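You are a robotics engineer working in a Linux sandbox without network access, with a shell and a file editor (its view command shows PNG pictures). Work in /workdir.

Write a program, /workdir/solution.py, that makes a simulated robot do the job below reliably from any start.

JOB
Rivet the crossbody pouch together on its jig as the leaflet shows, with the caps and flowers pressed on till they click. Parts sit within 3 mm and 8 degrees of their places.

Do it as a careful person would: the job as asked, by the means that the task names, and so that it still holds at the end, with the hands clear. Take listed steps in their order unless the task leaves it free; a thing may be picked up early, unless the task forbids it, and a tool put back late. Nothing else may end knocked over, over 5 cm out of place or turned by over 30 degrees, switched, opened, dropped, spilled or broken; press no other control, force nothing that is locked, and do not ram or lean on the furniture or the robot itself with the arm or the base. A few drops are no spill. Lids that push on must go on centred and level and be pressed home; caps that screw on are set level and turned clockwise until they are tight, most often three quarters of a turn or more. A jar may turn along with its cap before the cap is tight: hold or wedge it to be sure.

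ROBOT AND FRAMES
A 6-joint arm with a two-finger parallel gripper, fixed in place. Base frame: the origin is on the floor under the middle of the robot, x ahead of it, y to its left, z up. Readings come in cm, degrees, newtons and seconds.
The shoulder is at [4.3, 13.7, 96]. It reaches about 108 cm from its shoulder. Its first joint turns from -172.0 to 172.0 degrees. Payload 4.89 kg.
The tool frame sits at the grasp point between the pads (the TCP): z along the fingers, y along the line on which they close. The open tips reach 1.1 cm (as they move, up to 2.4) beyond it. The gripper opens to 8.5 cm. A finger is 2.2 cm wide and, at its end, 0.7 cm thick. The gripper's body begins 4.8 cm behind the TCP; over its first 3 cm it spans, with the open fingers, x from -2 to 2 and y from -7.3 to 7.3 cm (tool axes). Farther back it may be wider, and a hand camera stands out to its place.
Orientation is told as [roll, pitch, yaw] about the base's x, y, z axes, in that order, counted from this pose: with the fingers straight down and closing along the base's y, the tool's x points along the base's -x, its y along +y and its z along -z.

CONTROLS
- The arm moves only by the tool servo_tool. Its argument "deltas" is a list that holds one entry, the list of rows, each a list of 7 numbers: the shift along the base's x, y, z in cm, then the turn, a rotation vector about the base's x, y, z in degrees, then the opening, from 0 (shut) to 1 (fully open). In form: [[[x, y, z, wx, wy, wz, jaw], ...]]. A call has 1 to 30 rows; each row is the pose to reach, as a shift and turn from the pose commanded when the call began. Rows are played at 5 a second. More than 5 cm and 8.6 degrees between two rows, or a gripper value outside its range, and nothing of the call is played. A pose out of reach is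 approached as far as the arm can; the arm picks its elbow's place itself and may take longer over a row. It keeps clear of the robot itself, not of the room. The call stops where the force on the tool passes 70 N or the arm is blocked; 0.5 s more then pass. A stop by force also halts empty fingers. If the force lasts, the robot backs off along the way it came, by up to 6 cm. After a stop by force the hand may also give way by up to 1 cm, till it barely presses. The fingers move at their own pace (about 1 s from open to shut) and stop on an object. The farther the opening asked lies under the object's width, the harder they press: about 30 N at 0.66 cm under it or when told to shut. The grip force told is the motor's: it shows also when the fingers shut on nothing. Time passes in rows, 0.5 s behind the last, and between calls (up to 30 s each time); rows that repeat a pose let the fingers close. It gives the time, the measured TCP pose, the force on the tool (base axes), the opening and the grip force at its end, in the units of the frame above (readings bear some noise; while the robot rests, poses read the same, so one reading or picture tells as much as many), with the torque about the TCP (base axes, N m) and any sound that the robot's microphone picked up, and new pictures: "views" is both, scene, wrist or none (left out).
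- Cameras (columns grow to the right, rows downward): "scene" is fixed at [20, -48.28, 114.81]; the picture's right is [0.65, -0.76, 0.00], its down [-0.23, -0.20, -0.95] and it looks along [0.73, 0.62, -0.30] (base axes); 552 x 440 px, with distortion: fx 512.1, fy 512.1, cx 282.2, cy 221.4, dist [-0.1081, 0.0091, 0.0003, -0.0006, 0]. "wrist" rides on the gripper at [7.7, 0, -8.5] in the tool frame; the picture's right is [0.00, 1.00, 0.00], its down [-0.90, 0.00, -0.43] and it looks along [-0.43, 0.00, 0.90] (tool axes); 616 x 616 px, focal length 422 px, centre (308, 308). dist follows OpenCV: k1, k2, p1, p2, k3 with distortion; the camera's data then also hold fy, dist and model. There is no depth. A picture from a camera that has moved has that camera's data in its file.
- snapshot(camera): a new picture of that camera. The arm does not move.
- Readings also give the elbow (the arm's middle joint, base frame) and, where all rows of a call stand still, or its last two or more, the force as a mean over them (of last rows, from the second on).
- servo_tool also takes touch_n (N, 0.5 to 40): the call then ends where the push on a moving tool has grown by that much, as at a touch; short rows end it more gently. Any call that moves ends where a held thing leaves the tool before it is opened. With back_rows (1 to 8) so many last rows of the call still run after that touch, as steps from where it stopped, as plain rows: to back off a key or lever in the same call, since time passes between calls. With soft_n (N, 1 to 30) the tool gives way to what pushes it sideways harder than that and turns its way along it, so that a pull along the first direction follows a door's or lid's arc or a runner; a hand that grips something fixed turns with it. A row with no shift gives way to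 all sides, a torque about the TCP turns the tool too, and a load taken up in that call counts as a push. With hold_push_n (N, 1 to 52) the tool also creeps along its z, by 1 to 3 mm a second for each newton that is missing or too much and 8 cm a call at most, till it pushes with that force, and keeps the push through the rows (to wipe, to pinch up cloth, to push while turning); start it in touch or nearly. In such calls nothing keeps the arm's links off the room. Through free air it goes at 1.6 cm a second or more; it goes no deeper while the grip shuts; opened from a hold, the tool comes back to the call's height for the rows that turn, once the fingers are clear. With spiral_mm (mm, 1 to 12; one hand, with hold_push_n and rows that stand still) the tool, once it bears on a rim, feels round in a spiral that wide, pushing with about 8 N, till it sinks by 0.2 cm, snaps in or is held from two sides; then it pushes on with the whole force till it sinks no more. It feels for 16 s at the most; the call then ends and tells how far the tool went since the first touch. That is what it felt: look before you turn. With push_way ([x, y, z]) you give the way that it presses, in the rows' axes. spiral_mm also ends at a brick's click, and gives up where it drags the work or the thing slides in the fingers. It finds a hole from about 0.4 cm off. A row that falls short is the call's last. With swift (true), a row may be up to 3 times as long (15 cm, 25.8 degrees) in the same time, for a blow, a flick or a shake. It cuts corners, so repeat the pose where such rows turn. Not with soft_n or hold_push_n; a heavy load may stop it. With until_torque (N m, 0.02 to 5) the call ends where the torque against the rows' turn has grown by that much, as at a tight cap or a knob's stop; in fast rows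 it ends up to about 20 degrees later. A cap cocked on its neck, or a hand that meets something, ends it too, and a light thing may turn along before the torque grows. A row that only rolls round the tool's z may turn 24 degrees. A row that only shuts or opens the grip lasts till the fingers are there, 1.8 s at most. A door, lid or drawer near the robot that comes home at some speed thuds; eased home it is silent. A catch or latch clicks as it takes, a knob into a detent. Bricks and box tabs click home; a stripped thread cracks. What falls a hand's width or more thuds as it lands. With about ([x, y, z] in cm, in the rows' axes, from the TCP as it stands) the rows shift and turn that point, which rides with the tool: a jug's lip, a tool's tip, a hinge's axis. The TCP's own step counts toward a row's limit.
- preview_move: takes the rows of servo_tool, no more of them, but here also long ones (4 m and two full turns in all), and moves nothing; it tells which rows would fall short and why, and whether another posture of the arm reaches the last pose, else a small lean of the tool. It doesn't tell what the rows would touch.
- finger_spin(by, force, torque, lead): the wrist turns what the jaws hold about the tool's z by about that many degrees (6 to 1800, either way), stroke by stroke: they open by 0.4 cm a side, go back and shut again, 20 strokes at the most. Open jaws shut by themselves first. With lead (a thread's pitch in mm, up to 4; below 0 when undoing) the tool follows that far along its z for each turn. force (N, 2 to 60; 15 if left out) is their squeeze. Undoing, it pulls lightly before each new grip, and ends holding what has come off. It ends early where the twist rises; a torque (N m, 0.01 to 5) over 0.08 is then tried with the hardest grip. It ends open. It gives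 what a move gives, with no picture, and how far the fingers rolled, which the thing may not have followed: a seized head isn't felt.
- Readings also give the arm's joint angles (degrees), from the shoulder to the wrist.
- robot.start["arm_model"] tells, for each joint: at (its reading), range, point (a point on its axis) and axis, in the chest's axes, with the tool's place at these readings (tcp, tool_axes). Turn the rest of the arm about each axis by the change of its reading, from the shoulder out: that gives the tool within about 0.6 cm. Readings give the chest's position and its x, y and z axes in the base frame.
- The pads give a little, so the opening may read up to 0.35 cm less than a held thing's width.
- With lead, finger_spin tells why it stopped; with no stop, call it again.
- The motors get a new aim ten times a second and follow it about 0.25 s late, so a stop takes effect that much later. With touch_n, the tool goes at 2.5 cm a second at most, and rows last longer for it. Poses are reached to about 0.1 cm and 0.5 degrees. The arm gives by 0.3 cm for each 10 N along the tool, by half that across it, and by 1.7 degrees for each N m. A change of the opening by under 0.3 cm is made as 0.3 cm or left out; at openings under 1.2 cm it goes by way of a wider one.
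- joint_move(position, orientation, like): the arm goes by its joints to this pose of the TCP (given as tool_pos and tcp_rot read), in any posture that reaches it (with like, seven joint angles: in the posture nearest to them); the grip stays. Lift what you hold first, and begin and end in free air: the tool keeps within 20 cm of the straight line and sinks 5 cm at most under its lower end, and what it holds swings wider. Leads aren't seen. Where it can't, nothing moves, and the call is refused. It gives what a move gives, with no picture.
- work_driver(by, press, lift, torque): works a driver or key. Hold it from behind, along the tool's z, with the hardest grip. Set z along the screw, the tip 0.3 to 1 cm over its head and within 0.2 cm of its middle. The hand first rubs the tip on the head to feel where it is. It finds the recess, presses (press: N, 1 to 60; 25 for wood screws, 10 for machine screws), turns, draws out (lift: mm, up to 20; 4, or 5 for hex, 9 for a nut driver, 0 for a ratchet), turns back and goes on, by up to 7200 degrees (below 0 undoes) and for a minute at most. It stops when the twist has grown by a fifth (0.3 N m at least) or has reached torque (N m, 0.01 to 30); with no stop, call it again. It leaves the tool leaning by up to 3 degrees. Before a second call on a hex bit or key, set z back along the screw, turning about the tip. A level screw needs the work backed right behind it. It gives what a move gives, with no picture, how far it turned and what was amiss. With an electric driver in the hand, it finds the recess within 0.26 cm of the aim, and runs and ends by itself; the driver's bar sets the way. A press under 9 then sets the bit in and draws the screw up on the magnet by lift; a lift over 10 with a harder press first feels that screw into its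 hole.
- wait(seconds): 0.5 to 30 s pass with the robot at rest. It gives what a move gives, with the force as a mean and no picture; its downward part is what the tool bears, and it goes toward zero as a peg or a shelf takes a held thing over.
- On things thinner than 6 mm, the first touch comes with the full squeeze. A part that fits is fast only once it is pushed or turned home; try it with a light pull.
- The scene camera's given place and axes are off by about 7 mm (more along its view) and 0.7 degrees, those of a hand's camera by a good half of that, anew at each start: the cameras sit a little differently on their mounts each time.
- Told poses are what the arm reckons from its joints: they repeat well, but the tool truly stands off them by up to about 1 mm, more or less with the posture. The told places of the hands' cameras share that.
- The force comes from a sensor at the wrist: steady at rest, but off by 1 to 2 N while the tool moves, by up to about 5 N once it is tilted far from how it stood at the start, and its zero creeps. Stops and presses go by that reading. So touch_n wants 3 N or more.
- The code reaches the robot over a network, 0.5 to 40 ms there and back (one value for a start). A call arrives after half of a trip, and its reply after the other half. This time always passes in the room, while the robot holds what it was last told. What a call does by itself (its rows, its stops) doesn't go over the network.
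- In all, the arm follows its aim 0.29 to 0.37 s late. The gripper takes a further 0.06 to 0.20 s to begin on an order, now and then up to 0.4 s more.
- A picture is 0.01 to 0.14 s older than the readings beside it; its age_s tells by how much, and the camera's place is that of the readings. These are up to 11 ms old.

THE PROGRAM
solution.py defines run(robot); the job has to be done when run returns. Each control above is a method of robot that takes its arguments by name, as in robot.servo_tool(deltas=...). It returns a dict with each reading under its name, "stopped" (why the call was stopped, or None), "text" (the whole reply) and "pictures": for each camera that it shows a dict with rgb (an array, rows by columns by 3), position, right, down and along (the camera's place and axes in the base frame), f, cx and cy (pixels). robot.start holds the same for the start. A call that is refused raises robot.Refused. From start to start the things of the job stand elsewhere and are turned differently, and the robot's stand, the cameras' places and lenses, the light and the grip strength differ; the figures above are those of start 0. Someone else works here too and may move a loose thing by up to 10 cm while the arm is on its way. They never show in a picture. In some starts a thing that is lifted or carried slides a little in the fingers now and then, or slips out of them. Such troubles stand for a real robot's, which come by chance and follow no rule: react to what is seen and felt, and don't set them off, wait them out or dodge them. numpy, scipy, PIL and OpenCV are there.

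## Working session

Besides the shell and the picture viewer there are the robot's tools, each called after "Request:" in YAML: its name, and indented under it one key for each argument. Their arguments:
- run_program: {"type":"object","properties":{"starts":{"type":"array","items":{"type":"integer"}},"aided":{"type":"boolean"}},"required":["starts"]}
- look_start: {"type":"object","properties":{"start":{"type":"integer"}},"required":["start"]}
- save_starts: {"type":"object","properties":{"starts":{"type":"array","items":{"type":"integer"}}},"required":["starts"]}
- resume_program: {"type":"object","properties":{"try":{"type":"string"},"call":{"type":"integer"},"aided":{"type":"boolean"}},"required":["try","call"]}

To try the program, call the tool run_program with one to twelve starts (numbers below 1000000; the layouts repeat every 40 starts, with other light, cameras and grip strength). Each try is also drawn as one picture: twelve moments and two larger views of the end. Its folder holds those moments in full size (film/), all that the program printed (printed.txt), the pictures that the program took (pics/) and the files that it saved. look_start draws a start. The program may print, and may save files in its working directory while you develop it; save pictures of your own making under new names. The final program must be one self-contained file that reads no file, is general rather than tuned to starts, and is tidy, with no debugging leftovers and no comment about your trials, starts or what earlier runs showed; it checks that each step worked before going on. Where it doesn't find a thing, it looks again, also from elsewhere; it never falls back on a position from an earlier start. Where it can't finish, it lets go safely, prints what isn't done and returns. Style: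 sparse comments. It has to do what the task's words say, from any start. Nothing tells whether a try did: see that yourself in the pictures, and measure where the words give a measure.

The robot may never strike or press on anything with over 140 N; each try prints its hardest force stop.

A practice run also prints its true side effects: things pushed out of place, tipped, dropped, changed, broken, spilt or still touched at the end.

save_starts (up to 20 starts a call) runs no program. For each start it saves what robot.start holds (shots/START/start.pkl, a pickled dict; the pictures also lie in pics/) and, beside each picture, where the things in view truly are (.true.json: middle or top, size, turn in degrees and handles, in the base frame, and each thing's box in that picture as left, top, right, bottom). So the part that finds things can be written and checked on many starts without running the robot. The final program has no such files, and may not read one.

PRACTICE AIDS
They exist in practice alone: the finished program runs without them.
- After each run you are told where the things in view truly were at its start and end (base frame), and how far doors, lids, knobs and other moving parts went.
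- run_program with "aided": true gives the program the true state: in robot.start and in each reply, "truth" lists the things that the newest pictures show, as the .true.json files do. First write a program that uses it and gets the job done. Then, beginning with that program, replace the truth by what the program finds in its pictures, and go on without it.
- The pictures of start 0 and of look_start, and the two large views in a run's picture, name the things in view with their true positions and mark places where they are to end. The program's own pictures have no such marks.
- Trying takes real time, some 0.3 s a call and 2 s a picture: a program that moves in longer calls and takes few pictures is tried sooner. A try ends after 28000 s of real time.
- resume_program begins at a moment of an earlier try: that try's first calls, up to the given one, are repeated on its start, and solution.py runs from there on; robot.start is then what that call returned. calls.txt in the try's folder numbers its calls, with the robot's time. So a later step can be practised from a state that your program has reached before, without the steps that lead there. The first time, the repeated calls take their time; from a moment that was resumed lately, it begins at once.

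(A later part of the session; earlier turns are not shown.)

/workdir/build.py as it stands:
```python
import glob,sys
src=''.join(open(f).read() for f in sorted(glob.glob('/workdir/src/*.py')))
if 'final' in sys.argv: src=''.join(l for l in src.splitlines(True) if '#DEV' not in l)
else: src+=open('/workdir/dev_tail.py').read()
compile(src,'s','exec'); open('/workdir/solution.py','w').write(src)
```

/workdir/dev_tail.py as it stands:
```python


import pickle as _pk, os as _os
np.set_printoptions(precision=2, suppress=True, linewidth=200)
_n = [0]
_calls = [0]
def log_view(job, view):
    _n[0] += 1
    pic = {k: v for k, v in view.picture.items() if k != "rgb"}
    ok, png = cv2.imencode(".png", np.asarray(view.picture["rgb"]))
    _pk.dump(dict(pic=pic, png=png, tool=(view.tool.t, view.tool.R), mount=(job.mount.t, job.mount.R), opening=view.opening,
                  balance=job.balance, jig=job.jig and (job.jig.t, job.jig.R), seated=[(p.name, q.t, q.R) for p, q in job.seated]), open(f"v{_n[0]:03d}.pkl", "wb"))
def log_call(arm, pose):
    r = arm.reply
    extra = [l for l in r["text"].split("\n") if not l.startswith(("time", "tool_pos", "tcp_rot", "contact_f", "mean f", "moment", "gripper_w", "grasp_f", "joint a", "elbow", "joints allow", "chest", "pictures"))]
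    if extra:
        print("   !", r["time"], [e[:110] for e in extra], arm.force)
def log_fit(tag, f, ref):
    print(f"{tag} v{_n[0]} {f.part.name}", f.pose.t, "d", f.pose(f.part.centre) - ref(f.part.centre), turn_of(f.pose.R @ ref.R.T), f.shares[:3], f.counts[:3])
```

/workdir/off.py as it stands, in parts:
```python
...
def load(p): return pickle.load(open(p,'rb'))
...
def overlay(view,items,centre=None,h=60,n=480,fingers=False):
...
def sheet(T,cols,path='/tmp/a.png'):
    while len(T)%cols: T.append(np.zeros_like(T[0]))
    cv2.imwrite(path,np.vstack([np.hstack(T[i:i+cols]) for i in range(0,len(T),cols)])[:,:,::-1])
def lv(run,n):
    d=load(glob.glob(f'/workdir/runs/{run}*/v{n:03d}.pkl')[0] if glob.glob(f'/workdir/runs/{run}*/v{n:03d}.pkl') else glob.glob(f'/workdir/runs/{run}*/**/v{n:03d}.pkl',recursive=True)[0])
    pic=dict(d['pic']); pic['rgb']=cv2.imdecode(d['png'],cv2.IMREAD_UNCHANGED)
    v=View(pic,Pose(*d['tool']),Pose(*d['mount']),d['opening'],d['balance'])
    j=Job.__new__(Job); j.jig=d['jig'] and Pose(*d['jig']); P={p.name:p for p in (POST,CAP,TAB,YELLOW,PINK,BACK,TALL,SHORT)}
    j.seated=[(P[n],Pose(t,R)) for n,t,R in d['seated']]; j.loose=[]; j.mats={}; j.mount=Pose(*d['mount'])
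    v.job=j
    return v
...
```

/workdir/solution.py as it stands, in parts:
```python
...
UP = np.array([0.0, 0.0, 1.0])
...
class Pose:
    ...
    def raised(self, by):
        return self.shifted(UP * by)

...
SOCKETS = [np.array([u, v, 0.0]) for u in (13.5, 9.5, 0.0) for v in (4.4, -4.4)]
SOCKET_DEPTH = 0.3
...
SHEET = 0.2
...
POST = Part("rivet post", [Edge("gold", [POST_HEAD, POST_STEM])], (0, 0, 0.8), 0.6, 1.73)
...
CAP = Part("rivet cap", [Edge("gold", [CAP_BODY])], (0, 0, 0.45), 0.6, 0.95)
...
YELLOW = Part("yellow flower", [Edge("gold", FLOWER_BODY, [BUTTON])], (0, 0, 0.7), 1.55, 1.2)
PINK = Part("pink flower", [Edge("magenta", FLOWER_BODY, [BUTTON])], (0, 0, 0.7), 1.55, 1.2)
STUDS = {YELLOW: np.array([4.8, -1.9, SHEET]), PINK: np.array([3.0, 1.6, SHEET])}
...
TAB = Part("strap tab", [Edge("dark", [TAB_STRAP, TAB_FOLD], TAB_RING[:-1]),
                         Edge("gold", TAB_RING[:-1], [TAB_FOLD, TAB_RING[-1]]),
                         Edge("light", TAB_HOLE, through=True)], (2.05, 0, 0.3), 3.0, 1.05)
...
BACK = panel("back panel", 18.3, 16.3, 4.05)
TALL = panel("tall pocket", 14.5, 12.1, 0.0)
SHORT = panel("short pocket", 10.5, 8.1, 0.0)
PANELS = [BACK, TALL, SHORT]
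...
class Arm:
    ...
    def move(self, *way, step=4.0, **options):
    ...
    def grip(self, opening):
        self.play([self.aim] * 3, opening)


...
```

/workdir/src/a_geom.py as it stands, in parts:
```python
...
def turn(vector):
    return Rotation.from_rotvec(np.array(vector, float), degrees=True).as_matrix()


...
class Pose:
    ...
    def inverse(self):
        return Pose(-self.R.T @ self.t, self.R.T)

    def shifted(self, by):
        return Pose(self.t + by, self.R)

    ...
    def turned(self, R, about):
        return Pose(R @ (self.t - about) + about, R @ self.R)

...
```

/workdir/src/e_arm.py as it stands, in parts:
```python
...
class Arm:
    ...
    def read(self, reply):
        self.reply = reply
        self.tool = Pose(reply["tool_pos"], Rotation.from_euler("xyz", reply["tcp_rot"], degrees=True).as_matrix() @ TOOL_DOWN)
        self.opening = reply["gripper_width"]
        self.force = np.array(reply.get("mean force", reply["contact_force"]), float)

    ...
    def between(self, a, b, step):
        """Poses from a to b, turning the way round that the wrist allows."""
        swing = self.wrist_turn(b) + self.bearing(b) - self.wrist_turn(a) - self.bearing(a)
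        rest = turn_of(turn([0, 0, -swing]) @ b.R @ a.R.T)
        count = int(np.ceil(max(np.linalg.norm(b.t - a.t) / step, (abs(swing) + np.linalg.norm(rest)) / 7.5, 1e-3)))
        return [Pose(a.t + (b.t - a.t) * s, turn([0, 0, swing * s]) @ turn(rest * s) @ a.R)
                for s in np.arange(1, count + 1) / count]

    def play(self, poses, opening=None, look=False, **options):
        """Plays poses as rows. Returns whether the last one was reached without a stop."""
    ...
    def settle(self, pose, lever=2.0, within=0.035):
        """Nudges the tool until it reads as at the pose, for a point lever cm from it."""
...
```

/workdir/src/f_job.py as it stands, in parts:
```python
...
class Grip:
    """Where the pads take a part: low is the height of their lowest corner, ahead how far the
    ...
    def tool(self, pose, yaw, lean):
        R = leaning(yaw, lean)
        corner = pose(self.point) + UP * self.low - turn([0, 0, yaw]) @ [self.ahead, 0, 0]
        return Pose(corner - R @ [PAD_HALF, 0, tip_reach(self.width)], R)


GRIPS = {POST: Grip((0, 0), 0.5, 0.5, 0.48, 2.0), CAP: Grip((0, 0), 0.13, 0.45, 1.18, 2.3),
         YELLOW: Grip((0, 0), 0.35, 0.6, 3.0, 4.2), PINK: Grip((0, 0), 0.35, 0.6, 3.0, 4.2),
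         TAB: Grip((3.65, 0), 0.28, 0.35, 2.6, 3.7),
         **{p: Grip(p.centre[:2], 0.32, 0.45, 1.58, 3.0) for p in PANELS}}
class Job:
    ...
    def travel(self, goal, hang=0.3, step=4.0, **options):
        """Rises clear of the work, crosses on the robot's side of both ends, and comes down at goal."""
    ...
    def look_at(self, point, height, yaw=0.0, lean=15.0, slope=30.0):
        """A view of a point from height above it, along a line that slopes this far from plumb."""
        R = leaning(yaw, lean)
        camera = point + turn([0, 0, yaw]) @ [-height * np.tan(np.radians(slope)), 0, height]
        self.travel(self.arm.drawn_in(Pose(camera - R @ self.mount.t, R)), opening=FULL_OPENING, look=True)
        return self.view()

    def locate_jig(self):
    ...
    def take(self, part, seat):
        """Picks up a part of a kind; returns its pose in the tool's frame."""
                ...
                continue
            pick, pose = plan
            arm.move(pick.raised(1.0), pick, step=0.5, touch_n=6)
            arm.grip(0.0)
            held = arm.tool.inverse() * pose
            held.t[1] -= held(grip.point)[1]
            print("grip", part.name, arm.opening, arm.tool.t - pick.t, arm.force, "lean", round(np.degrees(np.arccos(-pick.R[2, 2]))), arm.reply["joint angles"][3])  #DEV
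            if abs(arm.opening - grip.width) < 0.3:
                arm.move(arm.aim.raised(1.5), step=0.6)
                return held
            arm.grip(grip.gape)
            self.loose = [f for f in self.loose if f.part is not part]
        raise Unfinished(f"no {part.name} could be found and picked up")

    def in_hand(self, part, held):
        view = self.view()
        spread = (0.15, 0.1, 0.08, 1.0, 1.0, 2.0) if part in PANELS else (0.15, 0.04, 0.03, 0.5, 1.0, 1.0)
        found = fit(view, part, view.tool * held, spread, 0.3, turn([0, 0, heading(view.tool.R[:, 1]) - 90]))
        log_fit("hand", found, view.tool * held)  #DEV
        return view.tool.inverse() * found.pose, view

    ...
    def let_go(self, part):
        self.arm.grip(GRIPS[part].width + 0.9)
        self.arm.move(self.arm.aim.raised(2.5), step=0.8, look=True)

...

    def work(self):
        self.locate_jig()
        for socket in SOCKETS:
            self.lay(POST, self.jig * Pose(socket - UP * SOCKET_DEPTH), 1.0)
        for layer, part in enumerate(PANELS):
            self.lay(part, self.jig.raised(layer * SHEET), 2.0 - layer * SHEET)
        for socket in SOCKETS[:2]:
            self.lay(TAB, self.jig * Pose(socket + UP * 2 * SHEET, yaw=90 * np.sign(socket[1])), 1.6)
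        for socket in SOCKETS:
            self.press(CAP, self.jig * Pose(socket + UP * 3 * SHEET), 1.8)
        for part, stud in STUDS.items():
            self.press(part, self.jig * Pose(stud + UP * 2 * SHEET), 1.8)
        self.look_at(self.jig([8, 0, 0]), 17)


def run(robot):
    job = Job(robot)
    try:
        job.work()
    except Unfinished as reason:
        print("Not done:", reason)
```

View /workdir/runs/008_start0/film.png

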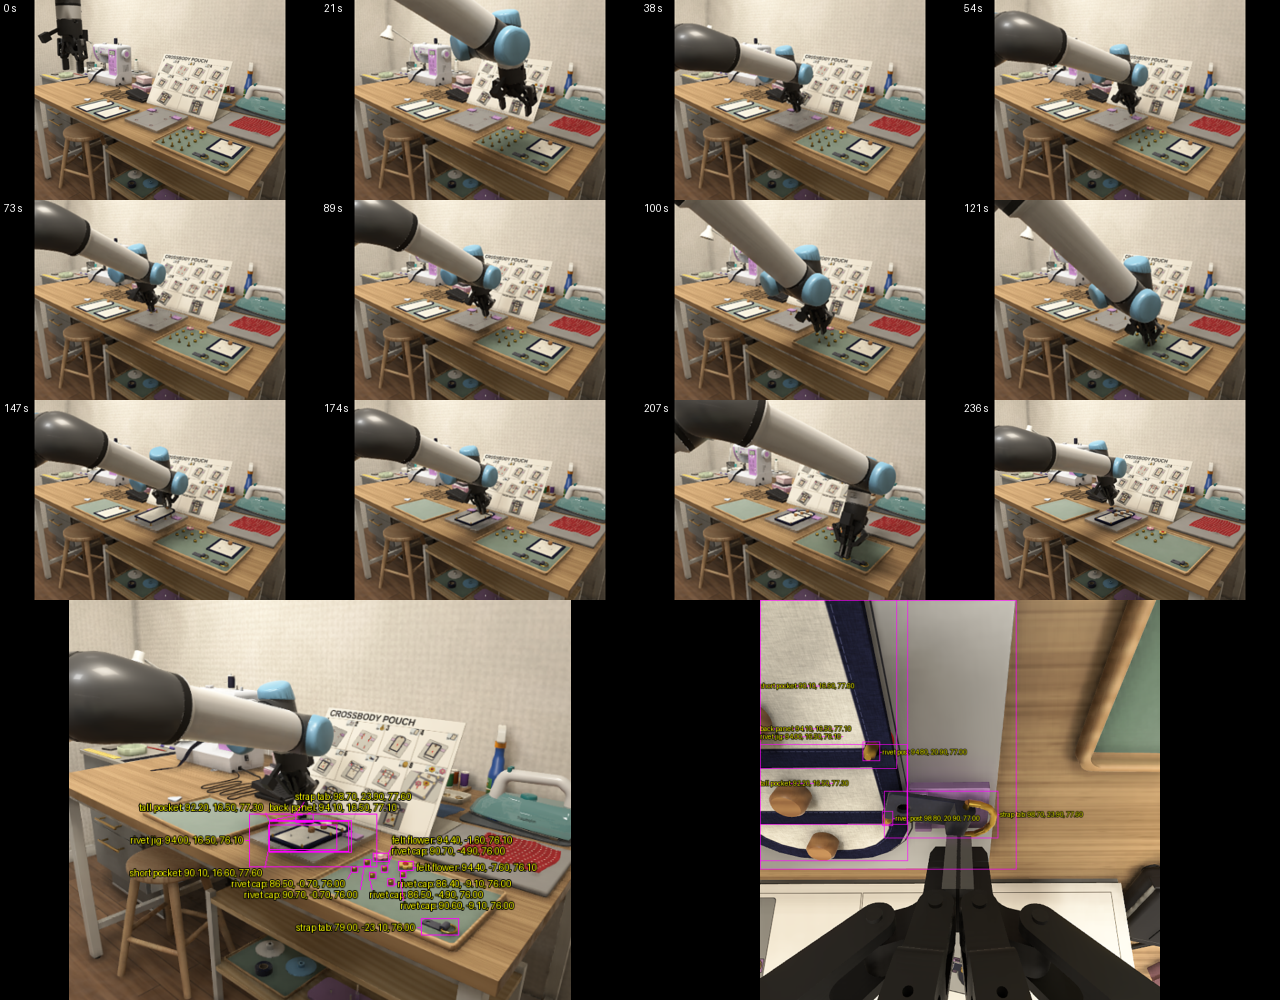

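```bash
cd /workdir && python3 -c "
import json
d=json.load(open('shots/0/pics/000_wrist.true.json')) if __import__('os').path.exists('shots/0/pics/000_wrist.true.json') else None
import glob
for f in glob.glob('shots/0/**/*.true.json',recursive=True):
    d=json.load(open(f))
    for t in (d if isinstance(d,list) else d.get('things',d)):
        if 'tab' in str(t) or 'flower' in str(t) or 'back' in str(t): print(f,t)
" | cut -c1-400; ls runs/008_start0/film runs/008_start0/pics | tail -22; cat > /tmp/t.py <<'E'
exec(open('/workdir/off.py').read())
T=[]
for n,c in ((37,(79,-16,76)),(39,(79,-16.7,76)),(36,(95,16.5,77)),(33,(95,16.5,77))):
  v=lv('008',n); T.append(overlay(v,[],np.array(c,float),130 if n>36 else 250,616))
sheet(T,2)
E
python3 /tmp/t.py
```

```text
shots/0/pics/000_wrist.true.json {'name': 'back panel', 'centre': [86.5, 52.6, 76.2], 'size': [10.4, 19.2, 1.3], 'yaw': -91.0, 'tilt': 0, 'foot_top_z': [75.5, 76.8], 'box': [551, 402, 616, 520]}
shots/0/pics/000_wrist.true.json {'name': 'strap tab', 'centre': [79.0, -16.0, 76.0], 'size': [5.9, 3.1, 1.1], 'yaw': -90.0, 'tilt': 0, 'foot_top_z': [75.5, 76.5], 'box': [0, 409, 8, 424]}
shots/0/pics/000_wrist.true.json {'name': 'strap tab', 'centre': [79.0, -23.0, 76.0], 'size': [5.9, 3.1, 1.1], 'yaw': -90.0, 'tilt': 0, 'foot_top_z': [75.5, 76.5]}
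shots/0/pics/000_scene.true.json {'name': 'back panel', 'centre': [86.5, 52.6, 76.2], 'size': [10.4, 19.2, 1.3], 'yaw': -91.0, 'tilt': 0, 'foot_top_z': [75.5, 76.8], 'box': [92, 220, 176, 247]}
shots/0/pics/000_scene.true.json {'name': 'strap tab', 'centre': [79.0, -16.0, 76.0], 'size': [5.9, 3.1, 1.1], 'yaw': -90.0, 'tilt': 0, 'foot_top_z': [75.5, 76.5], 'box': [346, 333, 384, 350]}
shots/0/pics/000_scene.true.json {'name': 'strap tab', 'centre': [79.0, -23.0, 76.0], 'size': [5.9, 3.1, 1.1], 'yaw': -90.0, 'tilt': 0, 'foot_top_z': [75.5, 76.5], 'box': [387, 349, 427, 368]}
107_wrist.json
107_wrist.png
109_wrist.json
109_wrist.png
114_wrist.json
114_wrist.png
122_wrist.json
122_wrist.png
123_wrist.json
123_wrist.png
128_wrist.json
128_wrist.png
131_wrist.json
131_wrist.png
134_wrist.json
134_wrist.png
140_wrist.json
140_wrist.png
143_wrist.json
143_wrist.png
149_wrist.json
149_wrist.png
```

View /tmp/a.png

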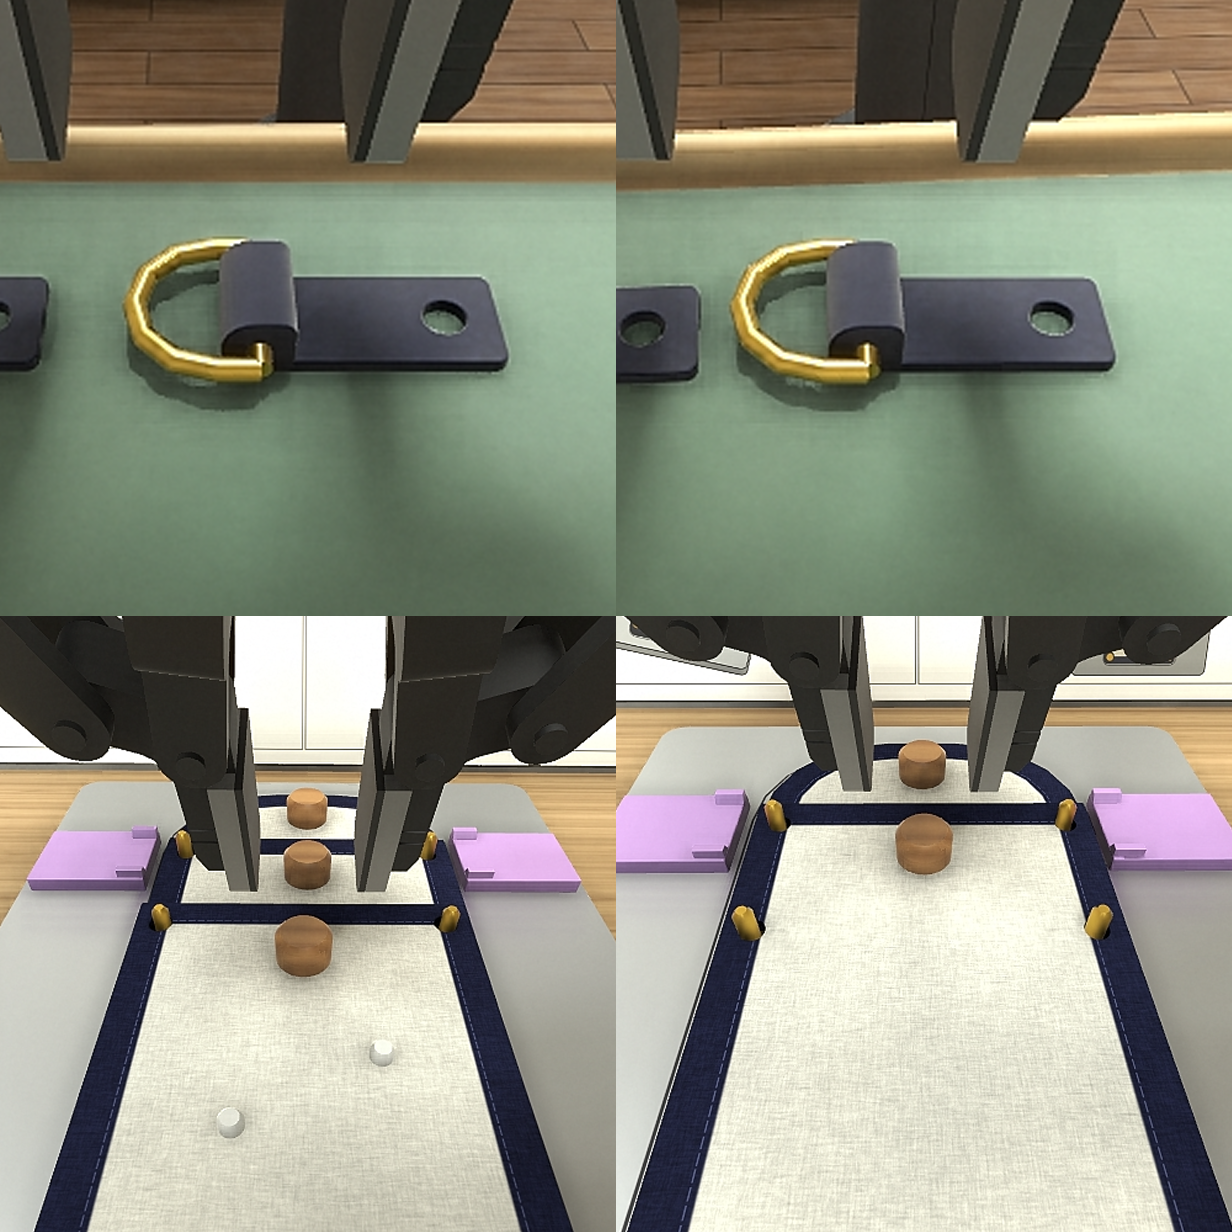

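```bash
cd /workdir && python3 - <<'E'
p='src/f_job.py'; s=open(p).read()
s=s.replace("TAB: Grip((3.65, 0), 0.28, 0.35, 2.6, 3.7)","TAB: Grip((2.85, 0), 0.33, 0.45, 1.05, 1.45)")
s=s.replace("self.arm.grip(GRIPS[part].width + 0.9)","self.arm.grip(min(GRIPS[part].width + 0.9, GRIPS[part].gape))")
s=s.replace("""                arm.move(arm.aim.raised(1.5), step=0.6)
""","""                arm.move(arm.aim.raised(1.5), step=0.6, look=True)
                self.in_hand(part, held)  #DEV
""")
a=s.index("    def work(self):"); b=s.index("def run(robot)")
s=s[:a]+'''    def steps(self):
        for socket in SOCKETS:
            yield self.lay, POST, self.jig * Pose(socket - UP * SOCKET_DEPTH), 1.0
        for layer, part in enumerate(PANELS):
            yield self.lay, part, self.jig.raised(layer * SHEET), 2.0 - layer * SHEET
        for socket in SOCKETS[:2]:
            yield self.lay, TAB, self.jig * Pose(socket + UP * 2 * SHEET, yaw=90 * np.sign(socket[1])), 1.6
        for socket in SOCKETS:
            yield self.press, CAP, self.jig * Pose(socket + UP * 3 * SHEET), 1.8
        for part, stud in STUDS.items():
            yield self.press, part, self.jig * Pose(stud + UP * 2 * SHEET), 1.8

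    def work(self):
        if not self.jig:
            self.locate_jig()
        for action, *step in list(self.steps())[len(self.seated):]:
            log_state(self)  #DEV
            action(*step)
        self.look_at(self.jig([8, 0, 0]), 17)


'''+s[b:]
s=s.replace("    job = Job(robot)\n","    job = Job(robot) if 'RESUME' not in globals() else resume_job(robot)\n")
open(p,'w').write(s)
open('dev_tail.py','a').write('''

import base64 as _b64, io as _io
_KEEP = {p.name: p for p in (POST, CAP, TAB, YELLOW, PINK, BACK, TALL, SHORT)}
def _flat(o):
    if isinstance(o, Part): return ("@part", o.name)
    if isinstance(o, (Pose, Fit)) or type(o).__name__ in ("Arm", "Step"): return ("@obj", type(o).__name__, {k: _flat(v) for k, v in vars(o).items() if k not in ("robot", "reply")})
    if isinstance(o, View): return None
    if isinstance(o, dict): return ("@dict", [(_flat(k), _flat(v)) for k, v in o.items()])
    if isinstance(o, (list, tuple)): return ("@" + type(o).__name__, [_flat(v) for v in o])
    return o
def _rich(o):
    if not isinstance(o, tuple): return o
    if o[0] == "@part": return _KEEP[o[1]]
    if o[0] == "@obj":
        c = globals()[o[1]]; x = c.__new__(c); x.__dict__.update({k: _rich(v) for k, v in o[2].items()}); return x
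    if o[0] == "@dict": return {_rich(k): _rich(v) for k, v in o[1]}
    return (list if o[0] == "@list" else tuple)(_rich(v) for v in o[1])
class _Counting:
    def __init__(self, robot): self._r = robot
    def __getattr__(self, k):
        f = getattr(self._r, k)
        if k in ("start", "Refused"): return f
        def g(**kw):
            _calls[0] += 1
            return f(**kw)
        return g
def log_state(job):
    _pk.dump(dict(state=_flat(vars(job)), calls=_calls[0], n=_n[0]), open(f"state{_calls[0]:03d}.pkl", "wb"))
    print(f"== step {len(job.seated)} call {_calls[0]} t {job.arm.reply['time']}")
def resume_job(robot):
    d = _pk.loads(_b64.b64decode(RESUME)); job = Job.__new__(Job); job.__dict__.update(_rich(d["state"]))
    job.arm.robot = robot; job.arm.read(robot.start); _calls[0] = d["calls"]; _n[0] = d["n"]
    return job
_run = run
def run(robot):
    _run(_Counting(robot))
''')
open('build.py','w').write('''import glob,sys,base64
src=''.join(open(f).read() for f in sorted(glob.glob('/workdir/src/*.py')))
if 'final' in sys.argv:
    src=''.join(l for l in src.splitlines(True) if '#DEV' not in l).replace(" if 'RESUME' not in globals() else resume_job(robot)","")
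else:
    src+=open('/workdir/dev_tail.py').read()
    for a in sys.argv[1:]:
        if ':' in a:
            r,c=a.split(':'); f=glob.glob(f'/workdir/runs/{r}*/state{int(c):03d}.pkl')[0]
            src+='RESUME = %r\\n'%base64.b64encode(open(f,'rb').read())
        else: src+=open(a).read()
compile(src,'s','exec'); open('/workdir/solution.py','w').write(src)
''')
E
python3 build.py
```

```text
(no output)
```

Request:
run_program:
  starts: [0]

```text
start 0: the program ran to its end; ended at 216 s after 113 calls; force stops 0; side effects: none; picture: runs/009_start0/film.png
truly, at the start (base frame, cm): rivet post middle [78.1, -0.6, 76.3], turned -90.0 degrees; rivet post middle [78.1, -4.8, 76.3], turned -90.0 degrees; rivet post middle [78.0, -9.0, 76.3], turned -90.0 degrees; rivet post middle [82.3, -0.7, 76.3], turned -90.0 degrees; rivet post middle [82.3, -4.9, 76.3], turned -90.0 degrees; rivet post middle [82.2, -9.0, 76.3], turned -90.0 degrees; back panel middle [86.5, 52.6, 76.2], turned -91.0 degrees; tall pocket middle [85.7, 38.7, 76.2], turned -91.0 degrees; short pocket middle [89.7, -20.0, 76.2], turned -90.0 degrees; strap tab middle [79.0, -16.0, 76.0], turned -90.0 degrees; strap tab middle [79.0, -23.0, 76.0], turned -90.0 degrees; rivet cap middle [86.5, -0.7, 76.0], turned -90.0 degrees; rivet cap middle [86.5, -4.9, 76.0], turned -90.0 degrees; rivet cap middle [86.4, -9.1, 76.0], turned -90.0 degrees; rivet cap middle [90.7, -0.7, 76.0], turned -90.0 degrees; rivet cap middle [90.7, -4.9, 76.0], turned -90.0 degrees
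truly, at the end (base frame, cm): rivet post middle [85.3, 12.1, 77.0], turned -92.0 degrees; back panel middle [94.0, 16.4, 77.8], turned -89.0 degrees; tall pocket middle [92.1, 16.5, 78.2], turned -90.0 degrees; short pocket middle [90.1, 16.4, 78.6], turned -90.0 degrees; strap tab middle [78.5, 2.4, 76.8], turned -8.0 degrees; strap tab middle [79.0, -23.0, 76.0], turned -90.0 degrees; rivet cap middle [86.5, -0.7, 76.0], turned -90.0 degrees; rivet cap middle [86.5, -4.9, 76.0], turned -90.0 degrees; rivet cap middle [86.4, -9.1, 76.0], turned -90.0 degrees; rivet cap middle [90.7, -0.7, 76.0], turned -90.0 degrees; rivet cap middle [90.7, -4.9, 76.0], turned -90.0 degrees; rivet cap middle [90.6, -9.1, 76.0], turned -90.0 degrees; felt flower middle [94.4, -1.5, 76.1], turned -90.0 degrees; felt flower middle [94.4, -7.5, 76.1], turned -90.0 degrees; rivet jig middle [94.0, 16.5, 76.1], turned -90.0 degrees; rivet tray middle [85.8, -12.5, 75.6], turned -90.0 degrees
83 0.52] [131  78  66]
hand v36 back panel [85.33 16.7  78.45] d [-0.   -0.01  0.05] [ 0.06 -0.06 -0.08] [0.99 0.73 0.55] [132  78  66]
   ! 152.8 ['stopped in row 9: the force on the tool changed by as much as was asked; the commanded pose now lies on the ro'] [-1.7  0.8  0.5]
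laid back panel [-0.06  0.01  0.79] [0.36 0.06 0.16] [-1.7  0.8  0.5]
after v37 back panel [85.19 16.46 77.8 ] d [-0.1   0.02  0.22] [-0.25  3.93  0.48] [0.97 0.8  0.63] [140  90 105]
== step 7 call 83 t 155.8
close v38 tall pocket [78.96 38.91 75.59] d [ 0.07  0.05 -0.  ] [-0.03  0.07 -0.02] [1.   1.   0.74] [256 268 103]
grip tall pocket 1.6 [ 0.07 -0.   -0.01] [-1.16  0.05  0.21] lean 18 42.5
hand v39 tall pocket [78.95 38.87 77.01] d [-0.04  0.   -0.04] [-0.    0.02  0.04] [1.   1.   0.64] [231 223  70]
hand v40 tall pocket [85.23 16.53 78.45] d [-0.04  0.   -0.04] [ 0.02 -0.04  0.04] [1.   1.   0.51] [231 224  70]
   ! 173.3 ['stopped in row 11: the force on the tool changed by as much as was asked; the commanded pose now lies on the r'] [-0.7  0.6  0.5]
laid tall pocket [-0.02 -0.03  0.5 ] [ 0.37 -0.1  -0.11] [-0.7  0.6  0.5]
after v41 tall pocket [85.31 16.57 78.14] d [ 0.02 -0.01  0.54] [0.12 4.41 0.03] [1.   0.83 0.89] [253 257 106]
== step 8 call 95 t 176.5
close v42 short pocket [ 84.92 -19.89  75.55] d [ 0.02  0.08 -0.  ] [ 0.05 -0.04  0.01] [1.   0.95 0.83] [457 344 103]
grip short pocket 1.6 [ 0.08 -0.02 -0.01] [-0.33  0.29  0.63] lean 18 58.6
hand v43 short pocket [ 84.95 -19.98  77.02] d [0.05 0.   0.02] [0.11 0.09 0.23] [0.68 0.94 0.59] [417 454  68]
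hand v44 short pocket [85.38 16.53 78.46] d [ 0.09  0.   -0.01] [0.15 0.1  0.24] [1.   0.56 0.56] [415 454  68]
   ! 195.7 ['stopped in row 7: the force on the tool changed by as much as was asked; the commanded pose now lies on the ro'] [-0.6  0.3  0.8]
laid short pocket [ 0.01 -0.08  0.84] [-0.1  -0.32 -0.09] [-0.6  0.3  0.8]
after v45 short pocket [85.34 16.72 77.81] d [ 0.05 -0.06  0.69] [ 0.8   1.79 -1.38] [0.41 0.36 0.47] [457 434 105]
== step 9 call 107 t 198.9
close v46 strap tab [ 79.02 -13.9   75.54] d [-0.05 -0.    0.  ] [ 0.    0.   -0.17] [0.86 0.95 0.97] [176 121  30]
grip strap tab 1.09 [0.03 0.03 0.  ] [ 1.02  0.03 -0.2 ] lean 18 55.6
hand v47 strap tab [ 78.96 -13.81  77.05] d [-0.02  0.04  0.02] [0.4  0.   0.81] [0.8 0.9 1. ] [153  73  32]
   ! 215.7 ['stopped in row 18: the held thing left the tool; the commanded pose is now the measured one'] [-0.3  0.1  0.5]
Not done: the arm was stopped on its way
```

```bash
cd /workdir && head -62 runs/009_start0/printed.txt | cut -c1-200 | grep -v "^close\|^==" ; cat > /tmp/t.py <<'E'
exec(open('/workdir/off.py').read())
T=[]
for n,c,h in ((36,(93,16.6,78),200),(37,(93,16.6,77),200),(47,(79,-16.7,77.5),130),(33,(95,16.5,77),308)):
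  v=lv('009',n); T.append(overlay(v,[],np.array(c,float) if h<300 else None,h,616))
sheet(T,2)
E
python3 /tmp/t.py
```

```text
calib 28 [ 0.28 -0.2  -0.32 -0.2  -0.56 -0.03 85.31 16.58 76.47 -0.26] 0.006399814091833525 [0.98 0.98 1.04]
note [('spo', 93.0, -20.1), ('pfl', 94.5, -1.6), ('rpo', 78.1, -9.0), ('rpo', 78.1, -4.8), ('rpo', 78.2, -0.6), ('sta', 79.0, -22.9), ('sta', 79.0, -15.9), ('rpo', 82.3, -9.0), ('rpo', 82.3, -4.9), ('
grip rivet post 0.48 [-0.04 -0.   -0.01] [-0.31  0.62  0.61] lean 18 98.3
hand v10 rivet post [78.03 -0.56 77.05] d [-0.02  0.01 -0.  ] [ 0.01 -0.02  0.02] [0.81] [32]
hand v11 rivet post [98.86 20.86 77.16] d [-0.03  0.   -0.01] [-0.01 -0.3   0.02] [0.91] [32]
   ! 37.8 ['stopped in row 6: the force on the tool changed by as much as was asked; the commanded pose now lies on the ro'] [-0.9  0.5  0.9]
laid rivet post [ 0.08 -0.01  0.27] [-0.01  0.5   0.02] [-0.9  0.5  0.9]
after v12 rivet post [98.62 20.93 76.17] d [-0.21  0.02 -0.  ] [ 0.   -0.   -0.44] [0.53] [85]
grip rivet post 0.48 [ 0.02  0.07 -0.01] [-1.24  0.34  0.8 ] lean 18 98.0
hand v14 rivet post [78.03 -4.73 77.03] d [-0.02  0.   -0.  ] [-0.   -0.04  0.01] [0.73] [33]
hand v15 rivet post [98.86 12.09 77.18] d [ 0.1 -0.   0. ] [-0.   -0.07  0.  ] [0.6] [30]
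laid rivet post [ 0.07 -0.01  0.01] [-0.   -0.07  0.  ] [-0.4  0.6  0.2]
after v16 rivet post [98.82 12.13 76.17] d [ 0.03  0.02 -0.  ] [ 0.   -0.    0.23] [0.87] [86]
grip rivet post 0.48 [-0.02 -0.03  0.03] [-1.14  0.41  0.49] lean 18 97.3
hand v18 rivet post [78.   -8.98 77.01] d [-0.01  0.02 -0.  ] [ 0.01 -0.06  0.02] [0.79] [33]
hand v19 rivet post [94.97 21.   77.18] d [0.12 0.02 0.01] [-0.02  0.21  0.01] [0.85] [27]
laid rivet post [-0.04 -0.01  0.19] [ 0.17  0.01 -0.03] [1.  0.7 2.9]
after v20 rivet post [94.81 20.93 76.17] d [-0.02 -0.   -0.  ] [ 0.    0.   -0.77] [0.85] [85]
grip rivet post 0.48 [-0.01  0.02 -0.04] [-0.67  0.32  0.33] lean 18 89.9
hand v22 rivet post [82.22 -0.57 77.04] d [-0.03  0.   -0.  ] [ 0.01 -0.11  0.01] [0.87] [31]
hand v23 rivet post [94.93 12.13 77.21] d [0.1 0.  0. ] [ 0.04 -0.13  0.  ] [0.92] [25]
laid rivet post [ 0.01 -0.01  0.02] [ 0.04 -0.13  0.  ] [0.1 0.9 1.4]
after v24 rivet post [94.83 12.14 76.17] d [ 0.04  0.   -0.  ] [-0.    0.    1.27] [0.84] [86]
grip rivet post 0.48 [ 0.01  0.04 -0.  ] [-0.49  0.07  0.14] lean 18 89.9
hand v26 rivet post [82.22 -4.79 77.04] d [ 0.01  0.01 -0.  ] [-0.   -0.19  0.01] [0.78] [32]
hand v27 rivet post [85.44 20.96 77.11] d [0.12 0.01 0.01] [ 0.01 -0.08  0.01] [0.61] [28]
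laid rivet post [-0.02 -0.    0.03] [-0.09 -0.08 -0.02] [-0.5  0.2  0.4]
after v28 rivet post [85.32 20.98 76.17] d [-0.01  0.   -0.  ] [-0.    0.    0.93] [0.78] [85]
grip rivet post 0.48 [ 0.01  0.02 -0.02] [-0.58  1.    0.3 ] lean 18 88.9
hand v30 rivet post [82.21 -8.94 77.08] d [0.02 0.01 0.  ] [ 0.   -0.1   0.01] [0.97] [30]
hand v31 rivet post [85.44 12.15 77.18] d [ 0.1  -0.02  0.  ] [-0.01 -0.06 -0.  ] [0.32] [28]
laid rivet post [ 0.08 -0.04  0.15] [ 0.19  0.13 -0.04] [-0.5 -0.9  2.9]
after v32 rivet post [85.33 12.17 76.17] d [ 0.05 -0.01 -0.  ] [-0.    0.    0.34] [0.95] [84]
note [('tpo', 91.0, 38.5), ('bpa', 94.1, 52.4)]
grip back panel 1.6 [-0.04 -0.02  0.04] [-1.22  0.92 -0.07] lean 30 22.4
hand v35 back panel [77.71 52.98 77.  ] d [-0.03 -0.01  0.07] [-0.1  -0.04 -0.07] [0.99 0.83 0.52] [131  78  66]
hand v36 back panel [85.33 16.7  78.45] d [-0.   -0.01  0.05] [ 0.06 -0.06 -0.08] [0.99 0.73 0.55] [132  78  66]
   ! 152.8 ['stopped in row 9: the force on the tool changed by as much as was asked; the commanded pose now lies on the ro'] [-1.7  0.8  0.5]
laid back panel [-0.06  0.01  0.79] [0.36 0.06 0.16] [-1.7  0.8  0.5]
after v37 back panel [85.19 16.46 77.8 ] d [-0.1   0.02  0.22] [-0.25  3.93  0.48] [0.97 0.8  0.63] [140  90 105]
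grip tall pocket 1.6 [ 0.07 -0.   -0.01] [-1.16  0.05  0.21] lean 18 42.5
hand v39 tall pocket [78.95 38.87 77.01] d [-0.04  0.   -0.04] [-0.    0.02  0.04] [1.   1.   0.64] [231 223  70]
hand v40 tall pocket [85.23 16.53 78.45] d [-0.04  0.   -0.04] [ 0.02 -0.04  0.04] [1.   1.   0.51] [231 224  70]
   ! 173.3 ['stopped in row 11: the force on the tool changed by as much as was asked; the commanded pose now lies on the r'] [-0.7  0.6  0.5]
laid tall pocket [-0.02 -0.03  0.5 ] [ 0.37 -0.1  -0.11] [-0.7  0.6  0.5]
after v41 tall pocket [85.31 16.57 78.14] d [ 0.02 -0.01  0.54] [0.12 4.41 0.03] [1.   0.83 0.89] [253 257 106]
```

View /tmp/a.png

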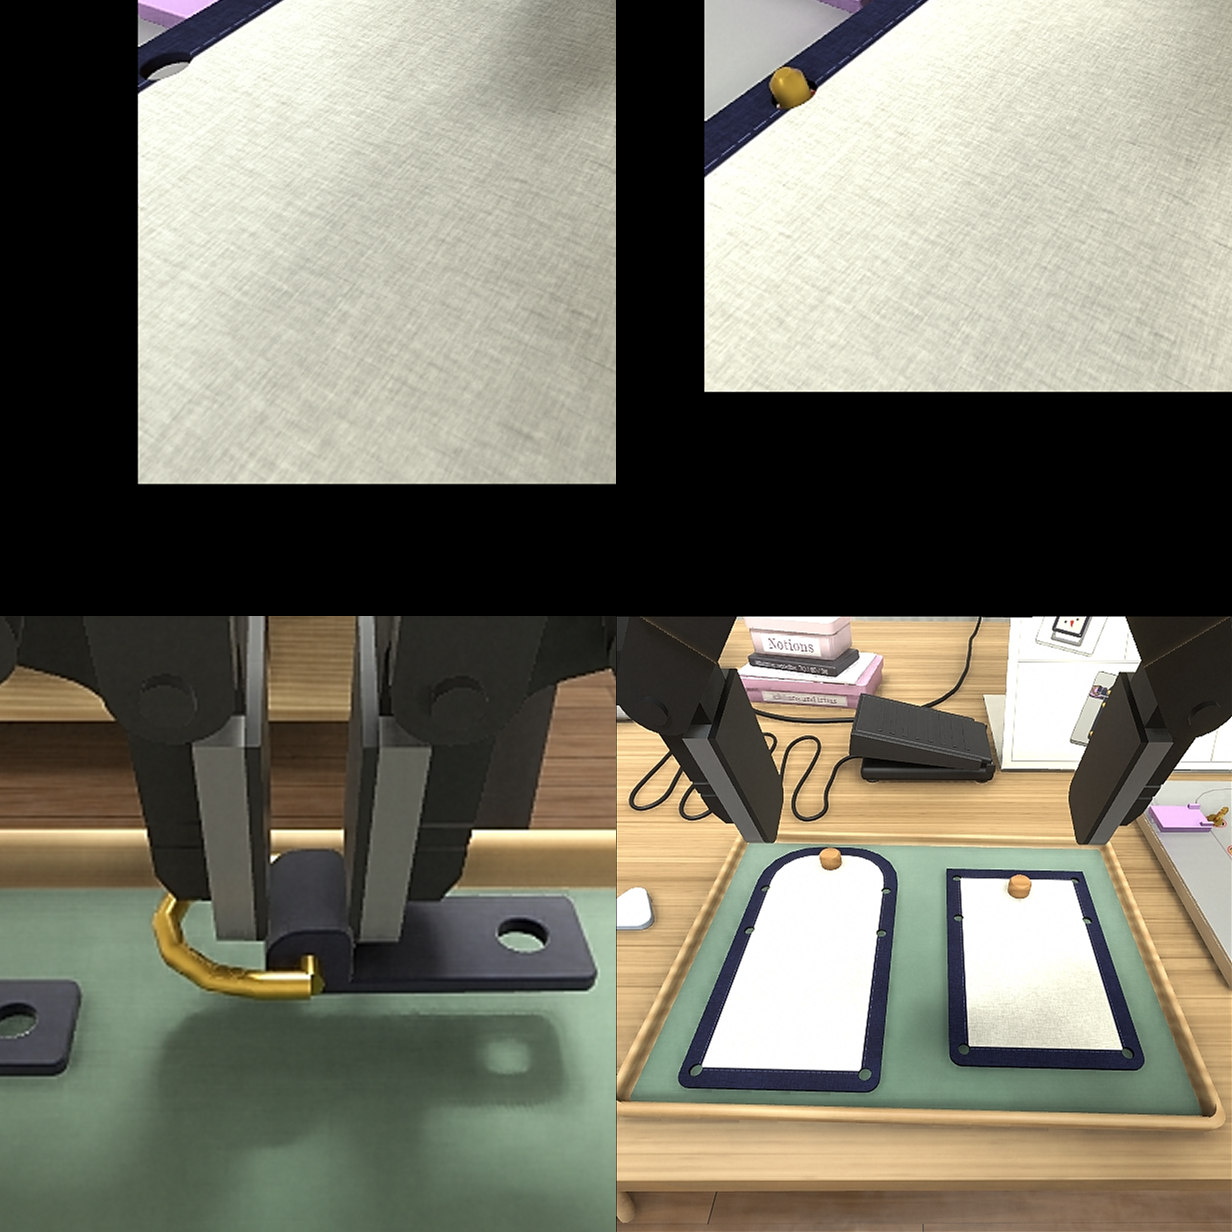

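```bash
cd /workdir && cat > /tmp/x1.py <<'E'
def work(self):
    arm=self.arm
    _,part,seat,hover=list(self.steps())[9]
    held=self.take(TAB,seat)
    for i in range(4):
        arm.read(arm.robot.wait(seconds=3)); arm.reply["pictures"]={}
        self.in_hand(TAB,held); print(arm.reply['time'],arm.opening,arm.reply['grasp_force'])
    a=arm.aim; b=a.turned(turn([0,0,0]),a.t)
    goal=Pose(a.t,(seat*held.inverse()).R)
    P=arm.between(a,goal,4.0)
    for i in range(0,len(P),6):
        ok=arm.play(P[i:i+6],look=True); self.in_hand(TAB,held); print(ok,arm.reply['time'],arm.opening,arm.reply['grasp_force'])
        if not ok: print(arm.reply['text']); return
    P=arm.between(arm.aim.raised(2),(seat*held.inverse()).raised(3.5),3.0)
    for i in range(0,len(P),4):
        ok=arm.play(P[i:i+4],look=True); self.in_hand(TAB,held); print(ok,arm.reply['time'],arm.opening,arm.reply['grasp_force'])
        if not ok: print(arm.reply['text']); return
Job.work=work
E
python3 build.py 009:107 /tmp/x1.py
```

```text
(no output)
```

Request:
resume_program:
  try: "009_start0"
  call: 107

```text
start 0: the program ran to its end; ended at 236 s after 19 calls; force stops 0; side effects: none; picture: runs/010_start0/film.png
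truly, at the start (base frame, cm): rivet post middle [78.1, -0.6, 76.3], turned -90.0 degrees; rivet post middle [78.1, -4.8, 76.3], turned -90.0 degrees; rivet post middle [78.0, -9.0, 76.3], turned -90.0 degrees; rivet post middle [82.3, -0.7, 76.3], turned -90.0 degrees; rivet post middle [82.3, -4.9, 76.3], turned -90.0 degrees; rivet post middle [82.2, -9.0, 76.3], turned -90.0 degrees; back panel middle [86.5, 52.6, 76.2], turned -91.0 degrees; tall pocket middle [85.7, 38.7, 76.2], turned -91.0 degrees; short pocket middle [89.7, -20.0, 76.2], turned -90.0 degrees; strap tab middle [79.0, -16.0, 76.0], turned -90.0 degrees; strap tab middle [79.0, -23.0, 76.0], turned -90.0 degrees; rivet cap middle [86.5, -0.7, 76.0], turned -90.0 degrees; rivet cap middle [86.5, -4.9, 76.0], turned -90.0 degrees; rivet cap middle [86.4, -9.1, 76.0], turned -90.0 degrees; rivet cap middle [90.7, -0.7, 76.0], turned -90.0 degrees; rivet cap middle [90.7, -4.9, 76.0], turned -90.0 degrees
truly, at the end (base frame, cm): rivet post middle [85.3, 12.1, 77.0], turned -92.0 degrees; back panel middle [94.0, 16.4, 77.8], turned -89.0 degrees; tall pocket middle [92.1, 16.5, 78.2], turned -90.0 degrees; short pocket middle [90.1, 16.4, 78.6], turned -90.0 degrees; strap tab middle [81.0, -14.3, 76.0], turned 64.0 degrees; strap tab middle [79.0, -23.0, 76.0], turned -90.0 degrees; rivet cap middle [86.5, -0.7, 76.0], turned -90.0 degrees; rivet cap middle [86.5, -4.9, 76.0], turned -90.0 degrees; rivet cap middle [86.4, -9.1, 76.0], turned -90.0 degrees; rivet cap middle [90.7, -0.7, 76.0], turned -90.0 degrees; rivet cap middle [90.7, -4.9, 76.0], turned -90.0 degrees; rivet cap middle [90.6, -9.1, 76.0], turned -90.0 degrees; felt flower middle [94.4, -1.5, 76.1], turned -90.0 degrees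; felt flower middle [94.4, -7.5, 76.1], turned -90.0 degrees; rivet tray middle [85.8, -12.5, 75.6], turned -90.0 degrees; rivet jig middle [94.0, 16.5, 76.1], turned -90.0 degrees
close v46 strap tab [ 79.   -13.89  75.54] d [-0.07  0.    0.  ] [ 0.    0.   -0.06] [0.86 0.91 0.9 ] [176 121  30]
grip strap tab 1.09 [-0.03  0.01 -0.02] [ 1.15 -0.19 -0.43] lean 18 55.9
hand v47 strap tab [ 78.98 -13.81  77.04] d [0.   0.04 0.01] [ 0.22 -0.06  0.39] [0.8  0.87 1.  ] [155  75  32]
hand v48 strap tab [ 78.99 -13.81  77.04] d [-0.    0.04  0.02] [0.24 0.1  0.32] [0.82 0.91 1.  ] [156  76  32]
215.3 1.09 30.0
hand v49 strap tab [ 78.98 -13.81  77.04] d [-0.    0.04  0.02] [0.24 0.21 0.37] [0.82 0.89 1.  ] [154  76  32]
218.9 1.09 30.1
hand v50 strap tab [ 78.98 -13.81  77.04] d [-0.    0.04  0.02] [0.29 0.13 0.46] [0.83 0.91 1.  ] [155  75  32]
222.5 1.09 29.3
hand v51 strap tab [ 78.98 -13.81  77.05] d [-0.    0.04  0.02] [0.33 0.17 0.46] [0.82 0.91 1.  ] [154  76  32]
226.1 1.09 30.2
hand v52 strap tab [ 77.05 -14.7   77.07] d [-0.01  0.    0.02] [-0.01  0.59  0.21] [0.89 0.93 0.59] [134  75  32]
True 228.0 1.09 29.9
hand v53 strap tab [ 76.19 -16.64  77.04] d [-0.04 -0.    0.01] [-0.08  0.43  0.65] [0.79 0.96 0.56] [154  75  32]
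True 229.9 1.09 29.5
hand v54 strap tab [ 76.91 -18.72  77.1 ] d [-0.03 -0.02  0.02] [-0.41  0.15  0.68] [0.85 0.97 1.  ] [151  76  32]
True 231.8 1.09 29.6
hand v55 strap tab [ 78.84 -19.61  77.08] d [-0.   -0.03  0.02] [-0.53 -0.29  0.53] [0.74 0.89 0.91] [137  75  32]
True 233.7 1.09 30.2
hand v56 strap tab [ 79.19 -19.62  77.07] d [ 0.   -0.03  0.02] [-0.53 -0.32  0.41] [0.87 0.95 0.88] [135  75  32]
True 234.6 1.09 29.8
   ! 235.9 ['stopped in row 4: the held thing left the tool; the commanded pose is now the measured one'] [-0.6  0.2 -0.1]
hand v57 strap tab [ 83.66 -10.81  79.37] d [ 0.19 -0.    0.01] [ 0.01  0.1  -0.03] [0.05 0.   0.  ] [133  74  30]
False 235.9 0.0 24.2
time: 235.9
tool_pos: [83.37, -7.92, 82.27]
tcp_rot: [-0.6, -18.0, -0.1]
contact_force: [-0.6, 0.2, -0.1]
moment: [-0.03, -0.1, -0.01]
gripper_width: 0.0
grasp_force: 24.2
joint angles: [-17.2, 43.1, 0.0, 86.0, 146.5, 85.4, -16.3]
elbow: [34.01, -7.9, 127.01]
joints allow a turn about the tool's z of: [190.0, -150.0]
chest position: [-0.01, -0.0, 95.99]
chest axes: [[1.0, -0.0002, 0.0], [0.0002, 1.0, 0.0001], [0.0, -0.0001, 1.0]]
stopped in row 4: the held thing left the tool; the commanded pose is now the measured one
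```

```bash
cd /workdir && ls runs/009_start0/state*; cat > /tmp/x1.py <<'E'
def work(self):
    arm=self.arm
    for k in (0,):
        _,part,seat,hover=list(self.steps())[k]
        held=self.take(POST,seat)
        for s in (0,5):
            seat=list(self.steps())[s][2]
            goal=seat*held.inverse()
            self.travel(goal.raised(1.0),look=True); self.in_hand(POST,held)
            for ax in (0,1):
                for d in (-0.2,-0.15,-0.1,-0.05,0,0.05,0.1,0.15,0.2):
                    g=goal.shifted(np.eye(3)[ax]*d)
                    arm.move(g.raised(0.5),step=0.3); arm.settle(g.raised(0.5)); e0=arm.tool.t-g.t
                    arm.move(arm.aim.raised(-0.5),step=0.1)
                    print(s,ax,d,e0,arm.tool.t-goal.t,arm.force,np.array(arm.reply['moment']))
            arm.move(goal.raised(1.0),look=True); self.in_hand(POST,held)
Job.work=work
E
python3 build.py 009:6 /tmp/x1.py
```

```text
runs/009_start0/state006.pkl
runs/009_start0/state019.pkl
runs/009_start0/state031.pkl
runs/009_start0/state043.pkl
runs/009_start0/state052.pkl
runs/009_start0/state061.pkl
runs/009_start0/state073.pkl
runs/009_start0/state083.pkl
runs/009_start0/state095.pkl
runs/009_start0/state107.pkl
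```

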